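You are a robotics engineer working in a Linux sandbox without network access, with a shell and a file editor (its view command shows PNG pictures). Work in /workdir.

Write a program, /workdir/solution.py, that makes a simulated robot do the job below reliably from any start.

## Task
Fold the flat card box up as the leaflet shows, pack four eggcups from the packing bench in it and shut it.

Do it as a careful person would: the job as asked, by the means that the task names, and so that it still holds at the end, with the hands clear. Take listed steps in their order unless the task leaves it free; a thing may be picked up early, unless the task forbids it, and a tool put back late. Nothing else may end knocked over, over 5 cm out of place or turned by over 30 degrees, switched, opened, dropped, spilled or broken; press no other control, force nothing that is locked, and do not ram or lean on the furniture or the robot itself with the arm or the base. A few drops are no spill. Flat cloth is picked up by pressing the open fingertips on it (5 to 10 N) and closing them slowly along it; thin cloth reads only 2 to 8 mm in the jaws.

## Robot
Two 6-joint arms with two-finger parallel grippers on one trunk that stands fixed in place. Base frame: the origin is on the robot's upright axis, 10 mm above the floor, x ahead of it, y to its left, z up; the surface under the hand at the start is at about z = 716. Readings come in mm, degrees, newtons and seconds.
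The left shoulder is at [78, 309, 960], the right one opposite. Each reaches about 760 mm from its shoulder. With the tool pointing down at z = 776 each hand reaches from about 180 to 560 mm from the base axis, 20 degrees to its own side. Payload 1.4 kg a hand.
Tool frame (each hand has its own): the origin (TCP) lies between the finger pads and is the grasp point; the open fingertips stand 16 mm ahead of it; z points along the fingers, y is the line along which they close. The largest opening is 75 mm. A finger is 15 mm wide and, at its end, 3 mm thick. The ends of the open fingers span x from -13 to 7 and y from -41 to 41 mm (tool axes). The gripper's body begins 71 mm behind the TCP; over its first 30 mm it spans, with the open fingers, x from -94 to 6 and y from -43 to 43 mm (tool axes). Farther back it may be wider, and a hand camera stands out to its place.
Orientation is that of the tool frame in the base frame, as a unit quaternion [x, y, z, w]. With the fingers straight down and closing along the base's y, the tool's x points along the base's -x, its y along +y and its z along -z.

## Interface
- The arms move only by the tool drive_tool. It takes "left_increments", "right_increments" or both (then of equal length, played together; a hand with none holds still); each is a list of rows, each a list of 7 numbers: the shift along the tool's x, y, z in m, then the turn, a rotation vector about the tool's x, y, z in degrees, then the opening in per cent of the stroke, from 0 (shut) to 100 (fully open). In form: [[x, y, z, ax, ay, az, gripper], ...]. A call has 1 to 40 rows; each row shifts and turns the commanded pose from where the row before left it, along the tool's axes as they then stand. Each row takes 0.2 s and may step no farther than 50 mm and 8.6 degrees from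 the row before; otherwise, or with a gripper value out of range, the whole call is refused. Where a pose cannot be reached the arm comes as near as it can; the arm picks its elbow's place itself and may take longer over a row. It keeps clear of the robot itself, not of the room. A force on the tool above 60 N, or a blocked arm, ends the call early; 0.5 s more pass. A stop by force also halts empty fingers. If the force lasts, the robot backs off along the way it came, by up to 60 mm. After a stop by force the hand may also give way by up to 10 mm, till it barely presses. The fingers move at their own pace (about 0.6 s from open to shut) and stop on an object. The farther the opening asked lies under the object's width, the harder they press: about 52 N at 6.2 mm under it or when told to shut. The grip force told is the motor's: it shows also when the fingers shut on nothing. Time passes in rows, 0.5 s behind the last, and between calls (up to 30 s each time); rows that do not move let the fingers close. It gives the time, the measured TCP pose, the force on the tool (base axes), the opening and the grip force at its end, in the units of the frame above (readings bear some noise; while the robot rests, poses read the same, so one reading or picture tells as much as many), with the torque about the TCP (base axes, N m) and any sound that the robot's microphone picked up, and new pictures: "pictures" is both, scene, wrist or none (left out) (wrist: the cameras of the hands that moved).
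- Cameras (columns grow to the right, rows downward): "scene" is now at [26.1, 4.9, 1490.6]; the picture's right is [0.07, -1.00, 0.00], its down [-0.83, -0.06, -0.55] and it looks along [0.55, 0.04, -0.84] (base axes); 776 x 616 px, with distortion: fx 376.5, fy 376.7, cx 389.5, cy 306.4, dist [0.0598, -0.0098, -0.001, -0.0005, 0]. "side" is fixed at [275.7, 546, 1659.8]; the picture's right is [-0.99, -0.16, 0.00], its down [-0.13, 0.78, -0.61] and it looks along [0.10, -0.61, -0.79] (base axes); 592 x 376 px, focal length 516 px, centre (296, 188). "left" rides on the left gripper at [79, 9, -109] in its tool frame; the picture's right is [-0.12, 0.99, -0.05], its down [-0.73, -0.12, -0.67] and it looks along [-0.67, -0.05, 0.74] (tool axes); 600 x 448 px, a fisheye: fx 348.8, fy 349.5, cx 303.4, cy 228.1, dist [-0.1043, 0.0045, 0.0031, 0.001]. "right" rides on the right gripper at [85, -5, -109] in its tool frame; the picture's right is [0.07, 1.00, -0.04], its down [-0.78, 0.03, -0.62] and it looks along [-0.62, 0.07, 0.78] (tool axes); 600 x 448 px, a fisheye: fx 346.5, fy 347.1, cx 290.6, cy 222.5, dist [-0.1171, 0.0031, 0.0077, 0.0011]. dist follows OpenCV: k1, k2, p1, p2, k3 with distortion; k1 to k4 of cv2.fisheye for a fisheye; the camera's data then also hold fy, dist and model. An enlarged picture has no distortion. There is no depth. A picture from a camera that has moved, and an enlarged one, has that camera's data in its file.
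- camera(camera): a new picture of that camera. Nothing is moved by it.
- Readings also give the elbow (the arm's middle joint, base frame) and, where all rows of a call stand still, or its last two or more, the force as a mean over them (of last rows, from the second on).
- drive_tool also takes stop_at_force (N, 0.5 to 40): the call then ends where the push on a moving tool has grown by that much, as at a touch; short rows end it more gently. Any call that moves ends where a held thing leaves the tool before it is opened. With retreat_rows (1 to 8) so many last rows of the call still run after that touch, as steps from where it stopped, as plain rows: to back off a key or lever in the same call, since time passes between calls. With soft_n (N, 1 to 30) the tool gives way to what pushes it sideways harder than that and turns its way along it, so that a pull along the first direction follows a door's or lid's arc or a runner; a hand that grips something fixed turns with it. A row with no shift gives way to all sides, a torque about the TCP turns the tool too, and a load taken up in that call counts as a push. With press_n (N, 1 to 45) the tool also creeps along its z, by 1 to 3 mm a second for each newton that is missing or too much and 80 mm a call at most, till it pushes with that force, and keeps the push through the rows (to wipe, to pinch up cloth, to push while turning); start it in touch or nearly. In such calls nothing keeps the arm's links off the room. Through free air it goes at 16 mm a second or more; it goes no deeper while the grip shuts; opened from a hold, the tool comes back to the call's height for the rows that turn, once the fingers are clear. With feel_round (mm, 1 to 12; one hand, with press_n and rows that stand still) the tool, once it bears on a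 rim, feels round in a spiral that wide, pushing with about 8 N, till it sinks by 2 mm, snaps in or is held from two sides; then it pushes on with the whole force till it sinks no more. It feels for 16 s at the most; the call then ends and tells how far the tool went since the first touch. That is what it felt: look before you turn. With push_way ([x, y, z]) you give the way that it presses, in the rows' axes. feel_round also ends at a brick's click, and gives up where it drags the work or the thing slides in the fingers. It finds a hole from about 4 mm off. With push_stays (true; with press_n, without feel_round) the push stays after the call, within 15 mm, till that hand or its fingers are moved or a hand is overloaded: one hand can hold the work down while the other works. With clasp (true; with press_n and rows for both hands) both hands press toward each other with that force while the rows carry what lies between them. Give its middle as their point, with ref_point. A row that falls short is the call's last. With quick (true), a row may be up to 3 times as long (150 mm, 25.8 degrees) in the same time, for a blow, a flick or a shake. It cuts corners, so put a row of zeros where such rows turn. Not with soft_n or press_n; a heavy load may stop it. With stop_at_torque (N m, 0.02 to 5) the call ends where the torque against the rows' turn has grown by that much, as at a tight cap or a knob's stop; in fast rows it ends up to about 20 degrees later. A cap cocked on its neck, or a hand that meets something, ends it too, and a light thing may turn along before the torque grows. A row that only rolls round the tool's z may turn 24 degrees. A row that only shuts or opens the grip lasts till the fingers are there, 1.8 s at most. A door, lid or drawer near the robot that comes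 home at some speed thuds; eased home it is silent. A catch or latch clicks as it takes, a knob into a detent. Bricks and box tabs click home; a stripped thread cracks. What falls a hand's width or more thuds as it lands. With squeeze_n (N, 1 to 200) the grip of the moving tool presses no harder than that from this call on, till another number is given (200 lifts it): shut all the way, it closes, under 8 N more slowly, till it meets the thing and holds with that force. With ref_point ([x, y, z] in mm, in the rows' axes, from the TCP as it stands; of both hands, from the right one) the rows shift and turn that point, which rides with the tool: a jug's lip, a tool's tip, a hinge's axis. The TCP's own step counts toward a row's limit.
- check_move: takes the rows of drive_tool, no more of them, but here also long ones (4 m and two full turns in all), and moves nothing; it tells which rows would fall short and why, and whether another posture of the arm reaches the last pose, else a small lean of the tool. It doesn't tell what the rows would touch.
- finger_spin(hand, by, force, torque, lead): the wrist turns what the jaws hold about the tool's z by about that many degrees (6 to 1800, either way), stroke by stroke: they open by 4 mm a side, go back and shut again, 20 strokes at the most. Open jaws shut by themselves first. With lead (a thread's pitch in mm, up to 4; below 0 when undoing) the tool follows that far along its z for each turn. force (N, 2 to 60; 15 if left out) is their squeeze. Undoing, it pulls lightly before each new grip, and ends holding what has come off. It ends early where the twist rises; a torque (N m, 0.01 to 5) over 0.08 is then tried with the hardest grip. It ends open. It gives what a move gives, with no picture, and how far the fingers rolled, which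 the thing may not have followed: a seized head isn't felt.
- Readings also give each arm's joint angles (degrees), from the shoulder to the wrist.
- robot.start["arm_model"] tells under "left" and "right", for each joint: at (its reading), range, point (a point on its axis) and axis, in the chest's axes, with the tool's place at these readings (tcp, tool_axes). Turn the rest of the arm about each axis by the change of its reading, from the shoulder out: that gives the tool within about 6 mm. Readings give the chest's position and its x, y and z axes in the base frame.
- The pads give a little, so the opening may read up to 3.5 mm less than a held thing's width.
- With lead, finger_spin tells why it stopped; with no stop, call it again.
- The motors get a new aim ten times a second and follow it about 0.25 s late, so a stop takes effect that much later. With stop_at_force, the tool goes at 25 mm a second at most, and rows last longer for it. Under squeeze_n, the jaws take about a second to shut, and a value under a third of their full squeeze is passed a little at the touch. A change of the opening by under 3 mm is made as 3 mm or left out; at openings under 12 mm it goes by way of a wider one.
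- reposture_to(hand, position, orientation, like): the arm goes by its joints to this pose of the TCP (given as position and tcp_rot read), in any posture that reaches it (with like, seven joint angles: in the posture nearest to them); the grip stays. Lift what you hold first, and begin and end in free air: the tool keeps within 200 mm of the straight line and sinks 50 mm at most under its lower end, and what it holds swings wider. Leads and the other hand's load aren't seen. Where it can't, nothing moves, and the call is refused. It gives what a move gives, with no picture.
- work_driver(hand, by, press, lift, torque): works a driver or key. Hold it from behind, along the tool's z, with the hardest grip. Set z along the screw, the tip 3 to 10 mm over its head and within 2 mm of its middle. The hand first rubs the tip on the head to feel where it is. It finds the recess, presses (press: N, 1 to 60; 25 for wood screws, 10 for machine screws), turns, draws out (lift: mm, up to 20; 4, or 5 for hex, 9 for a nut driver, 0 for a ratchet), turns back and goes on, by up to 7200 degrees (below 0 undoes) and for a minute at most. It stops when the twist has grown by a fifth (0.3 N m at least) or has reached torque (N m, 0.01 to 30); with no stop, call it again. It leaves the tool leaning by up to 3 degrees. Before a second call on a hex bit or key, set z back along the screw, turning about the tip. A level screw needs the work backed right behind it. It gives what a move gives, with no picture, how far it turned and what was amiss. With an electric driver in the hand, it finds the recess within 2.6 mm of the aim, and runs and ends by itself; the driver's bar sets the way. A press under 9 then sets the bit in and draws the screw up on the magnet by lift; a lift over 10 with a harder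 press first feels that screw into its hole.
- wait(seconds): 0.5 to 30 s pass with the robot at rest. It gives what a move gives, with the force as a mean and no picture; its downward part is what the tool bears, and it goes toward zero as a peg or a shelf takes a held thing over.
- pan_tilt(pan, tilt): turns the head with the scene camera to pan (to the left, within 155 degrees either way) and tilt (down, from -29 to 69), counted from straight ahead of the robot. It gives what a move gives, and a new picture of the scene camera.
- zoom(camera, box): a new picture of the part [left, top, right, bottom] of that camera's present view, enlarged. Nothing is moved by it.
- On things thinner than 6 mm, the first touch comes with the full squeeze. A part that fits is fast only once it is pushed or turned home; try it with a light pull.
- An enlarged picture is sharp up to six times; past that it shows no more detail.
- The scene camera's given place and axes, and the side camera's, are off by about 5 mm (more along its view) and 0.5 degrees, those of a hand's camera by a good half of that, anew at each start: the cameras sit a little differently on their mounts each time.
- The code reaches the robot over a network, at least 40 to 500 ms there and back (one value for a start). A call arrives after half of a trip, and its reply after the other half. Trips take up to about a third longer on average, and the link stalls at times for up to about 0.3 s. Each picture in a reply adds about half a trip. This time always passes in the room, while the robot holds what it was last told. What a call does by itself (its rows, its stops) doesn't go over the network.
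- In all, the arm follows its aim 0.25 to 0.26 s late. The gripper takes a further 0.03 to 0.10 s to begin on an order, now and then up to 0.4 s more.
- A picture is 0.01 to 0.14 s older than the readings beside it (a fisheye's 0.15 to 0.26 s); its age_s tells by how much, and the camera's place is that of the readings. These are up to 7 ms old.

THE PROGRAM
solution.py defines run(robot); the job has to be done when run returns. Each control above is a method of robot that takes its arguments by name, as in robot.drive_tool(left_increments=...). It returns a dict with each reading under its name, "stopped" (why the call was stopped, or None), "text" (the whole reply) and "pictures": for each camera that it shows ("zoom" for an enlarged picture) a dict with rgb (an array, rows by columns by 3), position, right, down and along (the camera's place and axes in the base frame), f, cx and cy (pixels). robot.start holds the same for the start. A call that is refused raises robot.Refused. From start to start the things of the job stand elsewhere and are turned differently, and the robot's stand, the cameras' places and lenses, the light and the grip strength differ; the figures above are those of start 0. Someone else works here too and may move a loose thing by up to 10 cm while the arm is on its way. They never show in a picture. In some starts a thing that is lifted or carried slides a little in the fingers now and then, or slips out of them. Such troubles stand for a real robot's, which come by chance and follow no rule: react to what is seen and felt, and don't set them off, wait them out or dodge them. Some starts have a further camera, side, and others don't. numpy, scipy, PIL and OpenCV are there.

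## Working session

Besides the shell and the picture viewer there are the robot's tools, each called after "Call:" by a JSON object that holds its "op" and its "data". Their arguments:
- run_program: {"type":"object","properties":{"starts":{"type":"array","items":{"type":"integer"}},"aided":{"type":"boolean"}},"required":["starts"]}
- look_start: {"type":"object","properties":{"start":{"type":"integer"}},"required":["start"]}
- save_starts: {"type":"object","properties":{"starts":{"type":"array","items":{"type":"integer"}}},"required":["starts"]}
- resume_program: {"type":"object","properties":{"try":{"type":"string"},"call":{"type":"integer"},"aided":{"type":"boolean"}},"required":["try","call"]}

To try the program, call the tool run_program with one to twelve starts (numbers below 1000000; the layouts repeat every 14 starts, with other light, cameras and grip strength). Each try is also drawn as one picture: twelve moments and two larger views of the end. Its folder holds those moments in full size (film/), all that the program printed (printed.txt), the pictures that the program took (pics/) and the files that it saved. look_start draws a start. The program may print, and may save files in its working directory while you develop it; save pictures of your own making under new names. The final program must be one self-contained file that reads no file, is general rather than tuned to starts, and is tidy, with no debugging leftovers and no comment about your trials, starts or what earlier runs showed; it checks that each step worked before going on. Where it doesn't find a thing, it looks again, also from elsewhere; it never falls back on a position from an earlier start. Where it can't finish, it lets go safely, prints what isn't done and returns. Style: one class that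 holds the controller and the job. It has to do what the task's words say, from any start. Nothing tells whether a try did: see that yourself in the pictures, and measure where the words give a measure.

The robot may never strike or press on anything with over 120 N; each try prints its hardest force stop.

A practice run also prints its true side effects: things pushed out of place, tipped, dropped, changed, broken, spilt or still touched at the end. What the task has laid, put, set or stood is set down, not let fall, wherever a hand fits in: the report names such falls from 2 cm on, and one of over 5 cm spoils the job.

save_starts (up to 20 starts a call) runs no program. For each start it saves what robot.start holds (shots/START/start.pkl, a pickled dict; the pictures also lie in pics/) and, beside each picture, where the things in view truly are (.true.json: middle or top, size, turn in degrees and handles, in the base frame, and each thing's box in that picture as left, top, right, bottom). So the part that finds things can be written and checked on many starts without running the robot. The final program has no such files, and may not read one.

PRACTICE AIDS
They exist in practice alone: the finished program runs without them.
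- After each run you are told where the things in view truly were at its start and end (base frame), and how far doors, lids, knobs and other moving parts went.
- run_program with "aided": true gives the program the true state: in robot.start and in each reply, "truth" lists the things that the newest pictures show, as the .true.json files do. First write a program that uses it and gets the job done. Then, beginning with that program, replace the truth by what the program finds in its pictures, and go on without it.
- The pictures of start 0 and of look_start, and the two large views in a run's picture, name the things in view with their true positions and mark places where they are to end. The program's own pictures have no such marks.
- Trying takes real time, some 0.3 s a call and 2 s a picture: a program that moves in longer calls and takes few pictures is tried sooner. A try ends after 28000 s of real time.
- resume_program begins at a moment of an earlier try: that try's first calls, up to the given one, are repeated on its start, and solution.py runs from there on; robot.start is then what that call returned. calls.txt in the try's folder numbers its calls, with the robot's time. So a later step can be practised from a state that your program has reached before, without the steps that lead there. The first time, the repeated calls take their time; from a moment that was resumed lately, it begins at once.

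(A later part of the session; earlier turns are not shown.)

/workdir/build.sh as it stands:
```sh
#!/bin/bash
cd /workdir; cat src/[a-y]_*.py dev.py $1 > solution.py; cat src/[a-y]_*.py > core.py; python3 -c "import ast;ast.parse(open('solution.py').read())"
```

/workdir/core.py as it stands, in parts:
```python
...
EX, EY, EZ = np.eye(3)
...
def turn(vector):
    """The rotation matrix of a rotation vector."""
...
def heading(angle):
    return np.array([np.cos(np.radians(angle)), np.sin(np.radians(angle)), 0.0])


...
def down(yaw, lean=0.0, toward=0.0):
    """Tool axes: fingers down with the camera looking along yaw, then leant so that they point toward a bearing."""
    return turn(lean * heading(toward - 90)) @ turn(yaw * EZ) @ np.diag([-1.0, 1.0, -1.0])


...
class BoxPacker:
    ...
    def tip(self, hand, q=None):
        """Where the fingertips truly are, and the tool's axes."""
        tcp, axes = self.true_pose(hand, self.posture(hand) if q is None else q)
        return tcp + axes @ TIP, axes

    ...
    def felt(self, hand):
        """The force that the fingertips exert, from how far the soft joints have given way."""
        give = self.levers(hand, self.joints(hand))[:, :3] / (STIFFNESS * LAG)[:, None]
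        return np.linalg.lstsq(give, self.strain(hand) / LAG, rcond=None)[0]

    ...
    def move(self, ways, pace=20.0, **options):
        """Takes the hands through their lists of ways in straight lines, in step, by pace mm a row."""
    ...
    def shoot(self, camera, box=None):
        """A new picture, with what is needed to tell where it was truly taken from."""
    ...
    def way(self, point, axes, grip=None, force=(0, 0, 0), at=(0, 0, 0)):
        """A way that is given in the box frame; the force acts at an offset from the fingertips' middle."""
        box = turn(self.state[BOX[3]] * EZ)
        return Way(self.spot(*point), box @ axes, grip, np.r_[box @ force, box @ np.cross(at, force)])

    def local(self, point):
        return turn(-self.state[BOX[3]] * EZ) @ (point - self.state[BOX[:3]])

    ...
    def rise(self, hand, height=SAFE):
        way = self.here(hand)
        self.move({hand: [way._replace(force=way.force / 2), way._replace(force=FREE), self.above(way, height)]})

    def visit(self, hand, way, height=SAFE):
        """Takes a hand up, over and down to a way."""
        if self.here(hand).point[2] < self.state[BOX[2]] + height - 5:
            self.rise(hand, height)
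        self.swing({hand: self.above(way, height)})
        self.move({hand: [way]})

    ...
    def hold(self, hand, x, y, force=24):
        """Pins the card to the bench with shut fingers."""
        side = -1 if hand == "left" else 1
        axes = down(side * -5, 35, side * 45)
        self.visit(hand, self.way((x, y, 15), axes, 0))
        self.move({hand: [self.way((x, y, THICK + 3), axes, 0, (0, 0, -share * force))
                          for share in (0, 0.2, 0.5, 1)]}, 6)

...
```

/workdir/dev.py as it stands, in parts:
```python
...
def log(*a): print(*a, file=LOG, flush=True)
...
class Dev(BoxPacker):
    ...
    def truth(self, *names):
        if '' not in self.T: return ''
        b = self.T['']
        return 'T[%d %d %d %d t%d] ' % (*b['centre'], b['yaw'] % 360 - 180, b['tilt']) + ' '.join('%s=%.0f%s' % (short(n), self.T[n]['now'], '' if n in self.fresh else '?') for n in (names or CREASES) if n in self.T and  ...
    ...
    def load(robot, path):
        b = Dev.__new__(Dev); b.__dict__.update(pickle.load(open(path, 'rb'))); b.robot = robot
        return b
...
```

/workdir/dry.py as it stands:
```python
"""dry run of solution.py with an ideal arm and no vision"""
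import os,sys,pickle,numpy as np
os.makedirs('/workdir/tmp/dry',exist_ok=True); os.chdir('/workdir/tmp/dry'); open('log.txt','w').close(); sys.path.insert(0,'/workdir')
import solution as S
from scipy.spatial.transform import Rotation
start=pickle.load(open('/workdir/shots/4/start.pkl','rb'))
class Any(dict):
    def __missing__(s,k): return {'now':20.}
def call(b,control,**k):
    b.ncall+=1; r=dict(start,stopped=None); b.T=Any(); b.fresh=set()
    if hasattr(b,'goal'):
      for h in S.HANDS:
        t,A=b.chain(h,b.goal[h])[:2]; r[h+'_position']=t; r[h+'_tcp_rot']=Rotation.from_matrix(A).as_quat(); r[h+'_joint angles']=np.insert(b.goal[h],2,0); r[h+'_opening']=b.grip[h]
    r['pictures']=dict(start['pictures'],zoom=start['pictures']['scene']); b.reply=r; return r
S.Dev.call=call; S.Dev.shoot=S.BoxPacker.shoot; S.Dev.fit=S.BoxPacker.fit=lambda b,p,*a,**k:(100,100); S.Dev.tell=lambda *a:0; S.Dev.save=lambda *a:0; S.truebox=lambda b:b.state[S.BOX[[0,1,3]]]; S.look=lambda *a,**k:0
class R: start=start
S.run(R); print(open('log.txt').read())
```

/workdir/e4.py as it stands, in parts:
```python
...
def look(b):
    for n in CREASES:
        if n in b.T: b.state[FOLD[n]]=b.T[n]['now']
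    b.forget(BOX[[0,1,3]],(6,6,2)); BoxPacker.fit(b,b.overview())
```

```bash
cd /workdir && cat > e5.py <<'E'
def main(robot):
    b=Dev.load(robot,'/workdir/runs/021_start4/ck_a.pkl')
    b.visit('left',b.way((0,60,140),down(-60,20,-60),75)); b.shoot('left')
    b.hold('left',0,-160)
    b.visit('right',b.way((0,-280,130),down(70,15,70),75)); b.shoot('right')
    hand='right'
    for tag,x,z in (('card',0,3),('bench',-135,0)):
      for t in (0,25):
        A=down(90,t,90); zz=z+7*np.sin(np.radians(t)); y=-235 if x==0 else -330
        b.visit(hand,b.way((x,y,12),A,0)); b.move({hand:[b.way((x,y,zz),A,0,(0,0,-6))]*2},5); o=[]
        for d in (15,30,45,60):
            b.move({hand:[b.way((x,y-d,zz),A,0,(0,0,-6))]},4); o.append(np.r_[b.local(b.tip(hand)[0])[1]-y,b.felt(hand)[1:]])
        log(tag,t,*o,b.truth())
    b.rise(hand); look(b)
    def trial(name,crease,out,width,flip,tilt,over=2,N=24):
        def jaws(g,a,off=0,press=0.,share=1.,lift=0.,over=0.):
            outer=np.r_[crease,lift+7*np.sin(np.radians(tilt))]+heading(out)*(width*np.cos(np.radians(a))+off)+EZ*width*np.sin(np.radians(a))
            roll=turn((np.degrees(np.arcsin((width*np.sin(np.radians(a))-3)/g))-over)*heading(out-90)); half=roll@heading(out)*g/2
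            return b.way(outer-half-EZ*np.radians(over)*g*share,roll@down(out+90*flip,tilt,out+90*flip),g,(0,0,-press),-share*half)
        b.visit(hand,jaws(75,0,6,lift=12),40)
        b.move({hand:[jaws(75,0,6,0,0,over=over),jaws(75,0,6,4,0,over=over)]+[jaws(66,0,-2,4,0,over=over)]*3},5); s='%s f%d t%d g %.1f'%(name,flip,tilt,b.reply['right_opening'])
        p,R=b.tip(hand); tips=[b.local(p+R@[7,k*33,0]) for k in (1,-1)]; s+=' '+str(sorted([(round(float((q[:2]-crease)@heading(out)[:2]),1),round(float(q[2]),1)) for q in tips]))
        b.move({hand:[jaws(66,0,-2,N*k,k*.9,over=over/2) for k in (.4,.7,1,1)]+[jaws(62.5,0,-2,N,.9,over=over/2)]*3},5); s+=' | %.1f %.1f'%(b.reply['right_opening'],b.reply['right_grasp_force'])
        b.move({hand:[jaws(g,a,-2,N,.9) for g,a in ((62.5,0),(59,1),(59,2),(59,4),(59,7),(59,10),(59,13))]},9); s+=' | %.1f %.1f'%(b.reply['right_opening'],b.reply['right_grasp_force'])
        log(s,b.truth(name))
        b.move({hand:[jaws(59,a,-2,N,.9) for a in (8,3,0)]+[jaws(75,0,6,N*k,.9) for k in (1,1,.5,0)]},9)
    for name,org,out,wid,O in (('far wing',(77,-235),0,41.6,((1,20),(1,30),(1,10),(1,20))),('near wing',(-77,-245),180,41.6,((-1,20),(-1,30),(-1,10))),('flap',(0,-299),-90,40,((1,0),(1,20),(1,10)))):
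        for o in O: trial(name,org,out,wid,*o)
        b.rise(hand); look(b)
E
./build.sh "e4.py e5.py"; python3 dry.py | grep -v '|'
```

```text
   !! gap 10 trunk 84
   !! gap -24 trunk 84
   !! gap -26 trunk 84
   !! gap -22 trunk 84
   !! gap -7 trunk 84
   !! gap 8 trunk 84
card 0 [-15.   -0.6  -7.5] [-30.1  -0.7  -7.5] [-45.1  -0.7  -7.5] [-60.2  -0.7  -7.5] 
card 25 [-14.6  -0.1  -4. ] [-29.6  -0.2  -4.2] [-44.4  -0.6  -5.2] [-59.4  -0.7  -5.4] 
bench 0 [-15.3  -1.1  -9.5] [-30.3  -0.6  -7.1] [-45.3  -0.6  -7.4] [-60.4  -0.6  -7.3] 
Traceback (most recent call last):
  File "/workdir/solution.py", line 908, in run
    try: main(robot)
         ~~~~^^^^^^^
  File "/workdir/solution.py", line 942, in main
    b.move({hand:[b.way((x,y-d,zz),A,0,(0,0,-6))]},4); o.append(np.r_[b.local(b.tip(hand)[0])[1]-y,b.felt(hand)[1:]])
    ~~~~~~^^^^^^^^^^^^^^^^^^^^^^^^^^^^^^^^^^^^^^^^^^^
  File "/workdir/solution.py", line 387, in move
    raise RuntimeError(f"the {hand} hand cannot reach {way.point.round()}")
RuntimeError: the right hand cannot reach [ 247. -352.  724.]
```

```bash
cd /workdir && ls && wc -l src/*.py dev.py e4.py e5.py
```

```text
a1.py
a2.py
a3.py
a4.py
a5.py
a6.py
a7.py
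a8.py
build.sh
cal4.npy
core.py
dev.py
dry.py
e1.py
e2.py
e3.py
e4.py
e5.py
e6.py
ed.py
flat.py
geo.py
lg.sh
lib0.py
mont.py
o1.py
o2.py
opt.py
pics
runs
shots
show.sh
solution.py
src
start0
tmp
  196 src/a_base.py
  130 src/b_kin.py
  101 src/c_move.py
  208 src/d_see.py
  199 src/e_act.py
   14 src/f_job.py
   61 dev.py
   21 e4.py
   29 e5.py
  959 total
```

```bash
cd /workdir && cat src/a_base.py src/b_kin.py src/c_move.py
```

```text
"""Fold a flat mailer box as its leaflet shows, pack four eggcups in it and shut it.

Lengths are in mm, angles in degrees, forces in N.  The box frame has its origin on the bench under the
middle of the box's floor, X across the box (away from the robot), Y toward the front wall and Z up.
"""
from collections import namedtuple

import cv2
import numpy as np
from scipy.ndimage import map_coordinates
from scipy.spatial.transform import Rotation

EX, EY, EZ = np.eye(3)
HANDS = ("left", "right")
OTHER = {"left": "right", "right": "left"}

# The arms.
JOINTS = [0, 1, 3, 4, 5, 6]                              # the readings that belong to real joints
STIFFNESS = np.radians([80, 80, 80, 10, 10, 10]) * 1000  # N mm per degree
FLEX = np.array([0.03, 0.03, 0.06, 0.45, 0.55, 0.55]) / 1000  # degrees per N mm that the readings don't show
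LAG = np.array([0.2, 0.8, 0.55, 0.35, 0.22, 0.3])        # how far friction keeps a joint behind its aim
TIP = np.array([0.0, 0.0, 16.0])                         # between the fingertips, in the tool frame
STROKE = 75.0
SAFE = 80.0                                              # the height at which fingertips clear all things
PRESS, SQUEEZE = 24.0, 14.0
SPRING, KEEP = 4.0, 0.55

# A place on a hand's way: fingertips, tool axes, opening, and the force and torque to be exerted there.
FREE = np.zeros(6)
Way = namedtuple("Way", "point axes grip force", defaults=(None, FREE))

# The flat blank.  Each panel: parent, a point of its crease, the crease's direction and its outline.
THICK = 3.0
PANELS = {
    "floor": (None, (0, 0), (1, 0), [(-81.5, -86.5), (81.5, -86.5), (81.5, 86.5), (-81.5, 86.5)]),
    "front": ("floor", (0, 86.5), (1, 0), [(-82, 86.5), (82, 86.5), (82, 138), (-82, 138)]),
    "rim": ("front", (0, 138), (1, 0), [(-78.5, 138), (78.5, 138), (78.5, 144.5), (-78.5, 144.5)]),
    "inner": ("rim", (0, 144.5), (1, 0), [(-78.5, 144.5), (78.5, 144.5), (75.3, 191.4), (61, 191.4), (59.5, 194.2),
                                          (29, 194.2), (27.5, 191.4), (-27.5, 191.4), (-29, 194.2),
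                                          (-59.5, 194.2), (-61, 191.4), (-75.3, 191.4)]),
    "back": ("floor", (0, -86.5), (-1, 0), [(81, -86.5), (-81, -86.5), (-81, -137), (81, -137)]),
    "lid": ("back", (0, -137), (-1, 0), [(76.7, -137), (-76.7, -137), (-76.7, -299), (76.7, -299)]),
    "flap": ("lid", (0, -299), (-1, 0), [(71, -299), (-71, -299), (-60, -339), (60, -339)]),
}
for _name, _s in (("far", 1), ("near", -1)):
    for _part, _parent, _pivot, _axis, _outline in (
            ("side", "floor", (81.5, 0), (0, -_s), [(81.5, 83), (81.5, -83), (131.7, -83), (131.7, 83)]),
            ("front ear", _name + " side", (107, 83), (1, 0),
             [(84, 83), (129.7, 83), (129.7, 122), (119.7, 141.4), (84, 141.4)]),
            ("back ear", _name + " side", (107, -83), (-1, 0),
             [(129.7, -83), (84, -83), (84, -141), (119.5, -141), (129.7, -121.5)]),
            ("wing", "lid", (77, -216), (0, -_s), [(77, -143), (77, -290.5), (118.6, -273.7), (118.6, -189),
                                                   (103, -161), (94, -151), (86, -145.5)])):
        PANELS[f"{_name} {_part}"] = (_parent, (_s * _pivot[0], _pivot[1]), _axis,
                                      [(_s * x, y) for x, y in _outline][::_s])
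CREASES = list(PANELS)[1:]
SLOTS = [[(s * x, y) for x, y in [(26.5, 76.5), (26.5, 81.2), (62.2, 81.2), (62.2, 76.5)]][::s] for s in (1, -1)]

MAP_ORIGIN = np.array([120.0, -850.0])                   # the corner of the view of the bench from above

# Where each unknown stands in the estimate.
ARM = {"left": np.arange(0, 45), "right": np.arange(45, 90)}
MOUNT = {"left": np.arange(90, 96), "right": np.arange(96, 102), "scene": np.arange(102, 108)}
BOX = np.arange(108, 112)                                # x, y, the bench's height, the turn
FOLD = {name: 112 + i for i, name in enumerate(CREASES)}
JITTER = 112 + len(CREASES) + np.arange(6)               # what is amiss with one picture's pose alone
UNKNOWNS = JITTER[-1] + 1


def unit(v):
    v = np.asarray(v, float)
    return v / np.maximum(np.linalg.norm(v, axis=-1, keepdims=True), 1e-12)


def skew(v):
    return np.array([[0, -v[2], v[1]], [v[2], 0, -v[0]], [-v[1], v[0], 0]])


def turn(vector):
    """The rotation matrix of a rotation vector."""
    angle = float(np.sqrt(np.dot(vector, vector)))
    if angle < 1e-9:
        return np.eye(3)
    k, t = skew(np.asarray(vector) / angle), np.radians(angle)
    return np.eye(3) + np.sin(t) * k + (1 - np.cos(t)) * k @ k


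def turn_vector(matrix):
    return np.degrees(Rotation.from_matrix(matrix).as_rotvec())


def heading(angle):
    return np.array([np.cos(np.radians(angle)), np.sin(np.radians(angle)), 0.0])


def bearing(v):
    return float(np.degrees(np.arctan2(v[1], v[0])))


def down(yaw, lean=0.0, toward=0.0):
    """Tool axes: fingers down with the camera looking along yaw, then leant so that they point toward a bearing."""
    return turn(lean * heading(toward - 90)) @ turn(yaw * EZ) @ np.diag([-1.0, 1.0, -1.0])


def project(picture, local):
    """The pixels of points that are given in a camera's own axes."""
    x, y, z = np.moveaxis(np.asarray(local, float), -1, 0)
    k = picture.get("dist")
    if picture.get("model") == "fisheye":
        r = np.hypot(x, y) + 1e-9
        t = np.minimum(np.arctan2(r, z), 1.5)
        s = t * (1 + k[0] * t ** 2 + k[1] * t ** 4 + k[2] * t ** 6 + k[3] * t ** 8) / r
        x, y = x * s, y * s
    else:
        x, y = x / np.maximum(z, 1e-3), y / np.maximum(z, 1e-3)
        if k is not None:
            r = np.minimum(x * x + y * y, 3)
            s = 1 + k[0] * r + k[1] * r ** 2 + k[4] * r ** 3
            x, y = (x * s + 2 * k[2] * x * y + k[3] * (r + 2 * x * x),
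                    y * s + 2 * k[3] * x * y + k[2] * (r + 2 * y * y))
    return np.stack([picture["f"] * x + picture["cx"], picture.get("fy", picture["f"]) * y + picture["cy"]], -1)


def sample(image, pixels):
    """An image's values at pixels; NaN outside it."""
    at = [pixels[..., 1], pixels[..., 0]]
    if image.ndim == 2:
        return map_coordinates(image, at, order=1, cval=np.nan)
    return np.stack([map_coordinates(image[..., i], at, order=1, cval=np.nan) for i in range(image.shape[2])], -1)


def branch(name):
    """A panel and all that hang on it."""
    return [name] + [leaf for child in CREASES if PANELS[child][0] == name for leaf in branch(child)]


def chart():
    """A map of the flat blank with two pixels to the mm that holds each panel's number, or -1."""
    image = np.full((1400, 600), -1, np.int32)
    for i, outline in [*enumerate(panel[3] for panel in PANELS.values()), *((-1, slot) for slot in SLOTS)]:
        cv2.fillPoly(image, [np.int32(np.round(2 * np.add(outline, (150, 350))))], i)
    return image


def panel_at(points, image=chart()):
    column, row = np.clip(np.round(2 * (points[..., :2] + (150, 350))), 0, (599, 1399)).astype(int).T
    return image[row, column]


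def edge_samples(name):
    """Points along a flat panel's edges, the way out of it at each, and the crease that lies there, or -1."""
    points, outs = [], []
    for outline in [PANELS[name][3]] + (SLOTS if name == "floor" else []):
        corners = np.array([(*p, THICK / 2) for p in outline])
        for a, b in zip(corners, np.roll(corners, -1, 0)):
            length = np.linalg.norm(b - a)
            for t in np.linspace(3, length - 3, int(length / 6)) if length > 8 else []:
                points.append(a + t * unit(b - a))
                outs.append(np.cross(unit(b - a), EZ))
    points, outs = np.array(points), np.array(outs)
    beyond = panel_at(points + outs)
    return points, outs, np.where(beyond < 0, -1, np.maximum(beyond, list(PANELS).index(name)) - 1)


EDGES = {name: edge_samples(name) for name in PANELS if name != "rim"}


class BoxPacker:
    """The controller of two soft arms, an estimate of arms, cameras and box, and the job itself."""

    def __init__(self, robot):
        self.robot = robot
        self.reply = robot.start
        self.model = {}
        for hand in HANDS:
            m, chest = robot.start["arm_model"][hand], np.array(robot.start["chest position"])
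            self.model[hand] = dict(
                at=np.array(m["at"])[JOINTS], range=np.array(m["range"])[JOINTS],
                point=np.array(m["point"])[JOINTS] + chest, axis=unit(np.array(m["axis"])[JOINTS]),
                tcp=np.array(m["tcp"]) + chest, axes=Rotation.from_matrix(np.array(m["tool_axes"]).T).as_matrix())
        spread = np.full(UNKNOWNS, 0.01)
        for hand in HANDS:
            spread[ARM[hand]] = [2.0] * 6 + [0.1, 0.15, 0.8] + [6.0] * 3 + [0.5] * 3 + ([1.0] * 3 + [0.3] * 3) * 5
            spread[MOUNT[hand]] = [3.0] * 3 + [0.3] * 3
        spread[MOUNT["scene"]] = [5, 5, 10, 0.5, 0.5, 0.5]
        spread[BOX] = [100, 100, 15, 30]
        self.state, self.doubt = np.zeros(UNKNOWNS), np.diag(spread ** 2)
        self.state[BOX[2]] = 724
        self.goal = {hand: self.joints(hand) for hand in HANDS}          # where the joints are meant to be
        self.aim = {hand: self.read_pose(hand) for hand in HANDS}        # the pose that the robot was told
        self.lead = {hand: np.zeros(6) for hand in HANDS}                # the aim's lead over friction
        self.lag = {hand: LAG.copy() for hand in HANDS}
        self.force = {hand: FREE for hand in HANDS}
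        self.things = []
        self.grip = {hand: min(STROKE, self.reply[hand + "_opening"]) for hand in HANDS}

    # ------------------------------------------------------------------ kinematics

    def chain(self, hand, q, flaws=None):
        """TCP and tool axes, then each joint's point and axis and each link's turn, at joint angles q."""
        m = self.model[hand]
        axes, shift, points, pivots, links = np.eye(3), np.zeros(3), [], [], []
        for i, (point, axis) in enumerate(zip(m["point"], m["axis"])):
            points.append(axes @ point + shift)
            pivots.append(axes @ axis)
            links.append(axes)
            step = turn(axis * (q[i] - m["at"][i]))
            if flaws is not None:
                shift = shift + axes @ flaws[i, :3]
                step = turn(flaws[i, 3:]) @ step
            shift, axes = shift + axes @ (point - step @ point), axes @ step
        return axes @ m["tcp"] + shift, axes @ m["axes"], np.array(points), np.array(pivots), links

    def weight_torques(self, hand, q):
        """Roughly what the arm's own weight loads its three pitch joints with, in N m."""
        _, axes, points, pivots, _ = self.chain(hand, q)
        centres = np.array([points[1] + points[2], points[2] + points[3], points[3] + points[5],
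                            2 * points[5] + 40 * axes[:, 2]]) / 2
        weights, outward = np.array([14.0, 10.0, 8.0, 7.0]), skew(pivots[1]) @ EZ
        return np.array([weights[j:] @ ((centres[j:] - points[j + 1]) @ outward) for j in range(3)]) / 1000

    def true_pose(self, hand, q):
        """Where the TCP truly is at readings q, by the estimate of the arm's errors."""
        errors = self.state[ARM[hand]]
        bent = q + errors[:6]
        bent[1:4] += errors[6:9] * self.weight_torques(hand, q)
        return self.chain(hand, bent, errors[9:].reshape(6, 6))[:2]

    def error_slopes(self, hand, q, point):
        """How a point that rides on the tool shifts and turns with each of the arm's errors (6 by 45)."""
        _, _, points, pivots, links = self.chain(hand, q)
        joints = np.vstack([np.radians(np.cross(pivots, point - points)).T, pivots.T])
        blocks = [joints, joints[:, 1:4] * self.weight_torques(hand, q)]
        for origin, link in zip(points, links):
            blocks.append(np.block([[link, -np.radians(skew(point - origin)) @ link], [np.zeros((3, 3)), link]]))
        return np.hstack(blocks)

    def solve(self, hand, point, axes, q=None, pose=None):
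        """The joint angles that put the fingertips at point with these axes, and the miss that is left."""
        m = self.model[hand]
        pose = pose or self.true_pose
        if q is None:
            way = bearing(point - m["point"][0])
            roll = (way - bearing(np.cross(axes[:, 1], EZ) - axes[:, 0]) + 180) % 360 - 180
            q = np.array([way * m["axis"][0, 2], 45, 90, 40, 90, np.clip(roll, -110, 110) * m["axis"][0, 2]])
        for _ in range(25):
            tcp, now = pose(hand, q)[:2]
            tip = tcp + now @ TIP
            miss = np.r_[point - tip, 200 * np.radians(turn_vector(axes @ now.T))]
            if np.linalg.norm(miss) < 0.05:
                break
            _, _, points, pivots, _ = self.chain(hand, q)
            slopes = np.vstack([np.cross(pivots, tip - points).T, 200 * pivots.T])
            step = np.degrees(np.linalg.solve(slopes.T @ slopes + 10 * np.eye(6), slopes.T @ miss))
            last, q = q, np.clip(q + step * min(1, 25 / np.abs(step).max()), *m["range"].T)
            q[2] = max(q[2], 20)
            if np.abs(q - last).max() < 0.003:
                break
        return q, float(np.linalg.norm(miss))

    def leeway(self, hand, way):
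        """How many degrees the joints keep from their ends and the elbow from straight; below 0 out of reach."""
        q, miss = self.solve(hand, way.point, way.axes)
        return -miss if miss > 1 else min(np.abs(self.model[hand]["range"] - q[:, None]).min(), (q[2] - 20) / 2)

    def read_pose(self, hand):
        return np.array(self.reply[hand + "_position"]), Rotation.from_quat(self.reply[hand + "_tcp_rot"]).as_matrix()

    def joints(self, hand):
        """The joints' readings, made finer by the reading of the tool's pose."""
        tcp, axes = self.read_pose(hand)
        rough = np.array(self.reply[hand + "_joint angles"])[JOINTS]
        return self.solve(hand, tcp + axes @ TIP, axes, rough, self.chain)[0]

    def posture(self, hand):
        """The joint angles without what the load has added to their readings."""
        return self.joints(hand) - FLEX * STIFFNESS * self.strain(hand)

    def tip(self, hand, q=None):
        """Where the fingertips truly are, and the tool's axes."""
        tcp, axes = self.true_pose(hand, self.posture(hand) if q is None else q)
        return tcp + axes @ TIP, axes

    def levers(self, hand, q):
        tcp, axes, points, pivots, _ = self.chain(hand, q)
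        return np.hstack([np.cross(pivots, tcp + axes @ TIP - points), pivots])

    def strain(self, hand):
        """How far each joint is behind what it was told."""
        q, (tcp, axes) = self.joints(hand), self.aim[hand]
        return self.solve(hand, tcp + axes @ TIP, axes, q, self.chain)[0] - q

    def felt(self, hand):
        """The force that the fingertips exert, from how far the soft joints have given way."""
        give = self.levers(hand, self.joints(hand))[:, :3] / (STIFFNESS * LAG)[:, None]
        return np.linalg.lstsq(give, self.strain(hand) / LAG, rcond=None)[0]

    def balls(self, hand, q, grip, pose=None):
        """Balls (x, y, z, radius) that cover the arm: 24 for fingers and gripper, then camera, wrist and arm."""
        tcp, axes, points, pivots, _ = self.chain(hand, q)
        tcp, axes = pose or (tcp, axes)
        finger = [(0, 1, 10, 6), (-3, 2, -2, 8), (-3, 5, -18, 10), (-22, 5, -18, 10), (-6, 10, -36, 13),
                  (-34, 8, -36, 13), (-8, 12, -58, 16), (-44, 12, -58, 16), (-80, 12, -60, 16)]
        tool = np.array([(x, s * (y + grip / 2), z, r) for s in (1, -1) for x, y, z, r in finger]
                        + [(x, y, -82, 24) for x in (-10, -44, -78) for y in (-27, 27)]
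                        + [(87, 0, -120, 24), (50, 0, -122, 12), (25, 0, -122, 12), (0, 0, -122, 12),
                           (-44, 0, -110, 34), (-44, 0, -145, 34), (-44, 0, -178, 34)], float)
        tool[:, :3] = tcp + tool[:, :3] @ axes.T
        neck = tcp + axes @ [-44, 0, -206]
        ahead = pivots[4] * np.sign(pivots[4] @ (points[4] - neck))
        above = np.cross(unit(points[3] - points[2]), pivots[2])
        arm = [(*neck + 30 * ahead, 36), (*neck + 65 * ahead, 40), (*(points[3] + points[4]) / 2, 36)]
        arm += [(*points[3] + t * (points[2] + 60 * above - points[3]), 43) for t in np.linspace(0, 1, 8)]
        arm += [(*points[2] + t * (points[1] - points[2]), 48) for t in np.linspace(0, 1, 7)]
        return np.vstack([tool, arm])

    @staticmethod
    def gap(first, second):
        return (np.linalg.norm(first[:, None, :3] - second[:, :3], axis=2) - first[:, None, 3] - second[:, 3]).min()

    @staticmethod
    def trunk_gap(balls):
        """How far the hand keeps from the plate that carries the arms."""
        x, _, z, r = balls[:34].T
        return (np.hypot(np.maximum(x - 155, 0), np.maximum(z - 850, 0)) - r).min()

    # ------------------------------------------------------------------ motion

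    def play(self, tracks, **options):
        """Drives the hands along rows of (joint angles, opening, force), leading friction and load by the aim."""
        aims = {}
        for hand, track in tracks.items():
            aims[hand] = []
            low, high = self.model[hand]["range"].T
            for q, grip, force in track:
                lag = self.lag[hand]
                self.lead[hand] = np.clip(self.lead[hand] + 8 * (q - self.goal[hand]), -lag, lag)
                self.goal[hand], self.grip[hand], self.force[hand] = q, grip, force
                told = q + self.lead[hand] + self.levers(hand, q) @ force * (1 / STIFFNESS + FLEX)
                told = np.clip(told, low + 3, high - 3)
                told[2] = max(told[2], 24)
                aims[hand].append((*self.chain(hand, told)[:2], grip))
        rows = {hand: [] for hand in aims}
        for step in zip(*aims.values()):
            moves = [(tcp - self.aim[hand][0], turn_vector(self.aim[hand][1].T @ axes))
                     for hand, (tcp, axes, _) in zip(aims, step)]
            parts = 1 + int(max(max(np.linalg.norm(shift) / 49, np.linalg.norm(spin) / 8.5) for shift, spin in moves))
            for hand, (tcp, axes, grip), (shift, spin) in zip(aims, step, moves):
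                for i in range(parts):
                    along = (self.aim[hand][1] @ turn(spin * i / parts)).T @ shift / parts / 1000
                    rows[hand].append([float(v) for v in (*along, *spin / parts, 100 * grip / STROKE)])
                self.aim[hand] = (tcp, axes)
        for first in range(0, len(next(iter(rows.values()))), 40):
            self.call("drive_tool", **{hand + "_increments": r[first:first + 40] for hand, r in rows.items()},
                      **options)
            trouble = self.reply["stopped"] or next((key for key in self.reply if "out of reach" in key), None)
            if trouble:
                for hand in tracks:
                    self.aim[hand], self.goal[hand] = self.read_pose(hand), self.joints(hand)
                    self.lead[hand], self.force[hand] = np.zeros(6), FREE
                if "held thing" in trouble:
                    return
                raise RuntimeError(f"a move was cut short: {trouble}")

    def call(self, control, **arguments):
        reply = getattr(self.robot, control)(**arguments)
        if "left_position" in reply:
            self.reply = reply
        return reply

    def move(self, ways, pace=20.0, **options):
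        """Takes the hands through their lists of ways in straight lines, in step, by pace mm a row."""
        tracks = {hand: [] for hand in ways}
        last = {hand: Way(*self.tip(hand, self.goal[hand]), self.grip[hand], self.force[hand]) for hand in ways}
        for k in range(max(len(w) for w in ways.values())):
            ahead = {hand: w[min(k, len(w) - 1)] for hand, w in ways.items()}
            spins = {hand: turn_vector(last[hand].axes.T @ way.axes) for hand, way in ahead.items()}
            parts = 1 + int(max(max(np.linalg.norm(way.point - last[hand].point) / pace,
                                    np.linalg.norm(spins[hand]) / min(7.0, pace)) for hand, way in ahead.items()))
            for hand, way in ahead.items():
                old, q = last[hand], tracks[hand][-1][0] if tracks[hand] else self.goal[hand]
                way = way._replace(grip=old.grip if way.grip is None else way.grip)
                for t in np.arange(1, parts + 1) / parts:
                    q, miss = self.solve(hand, old.point + t * (way.point - old.point),
                                         old.axes @ turn(t * spins[hand]), q)
                    if miss > 3:
                        raise RuntimeError(f"the {hand} hand cannot reach {way.point.round()}")
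                    tracks[hand].append((q, way.grip, old.force + t * (way.force - old.force)))
                last[hand] = way
        self.play(tracks, **options)

    def swing(self, ways, **options):
        """Takes the hands through free air by their joints."""
        ends = {}
        for hand, way in ways.items():
            ends[hand], miss = self.solve(hand, way.point, way.axes)
            if miss > 3:
                raise RuntimeError(f"the {hand} hand cannot reach {way.point.round()}")
        parts = 2 + int(max(np.abs((q - self.goal[hand]) / [4, 4, 5, 6, 6, 7]).max() for hand, q in ends.items()))
        self.play({hand: [(self.goal[hand] + t * (q - self.goal[hand]),
                           self.grip[hand] if ways[hand].grip is None else ways[hand].grip, FREE)
                          for t in np.arange(1, parts + 1) / parts] for hand, q in ends.items()}, **options)

    def insist(self, hand, way, most=10.0, within=2.5, tries=4):
        """Goes to a way against what resists, pushing harder till the hand is there; gives the way with that push."""
        for _ in range(tries):
            self.move({hand: [way]}, 8)
            miss = way.point - self.tip(hand)[0]
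            if np.linalg.norm(miss) < within:
                break
            levers = self.levers(hand, self.goal[hand])[:, :3]
            push = way.force[:3] + 1.2 * np.linalg.solve(levers.T @ np.radians(levers / STIFFNESS[:, None]), miss)
            way = way._replace(force=np.r_[push * min(1, most / np.linalg.norm(push)), way.force[3:]])
        return way

    def gauge_friction(self):
        """Rocks every joint to and fro to learn its lag, and where the robot's own aim stands."""
        strains = {hand: [] for hand in HANDS}
        for way in (1, -1):
            self.play({hand: [(self.goal[hand] + way * 0.6 * i, self.grip[hand], FREE) for i in range(1, 7)]
                       for hand in HANDS})
            for hand in HANDS:
                strains[hand].append(self.strain(hand))
        for hand, (forth, back) in strains.items():
            self.lag[hand] = np.clip((forth - back) / 2, 0.4 * LAG, 2.5 * LAG)
            self.aim[hand] = self.chain(hand, self.joints(hand) + (back - forth) / 2)[:2]
```

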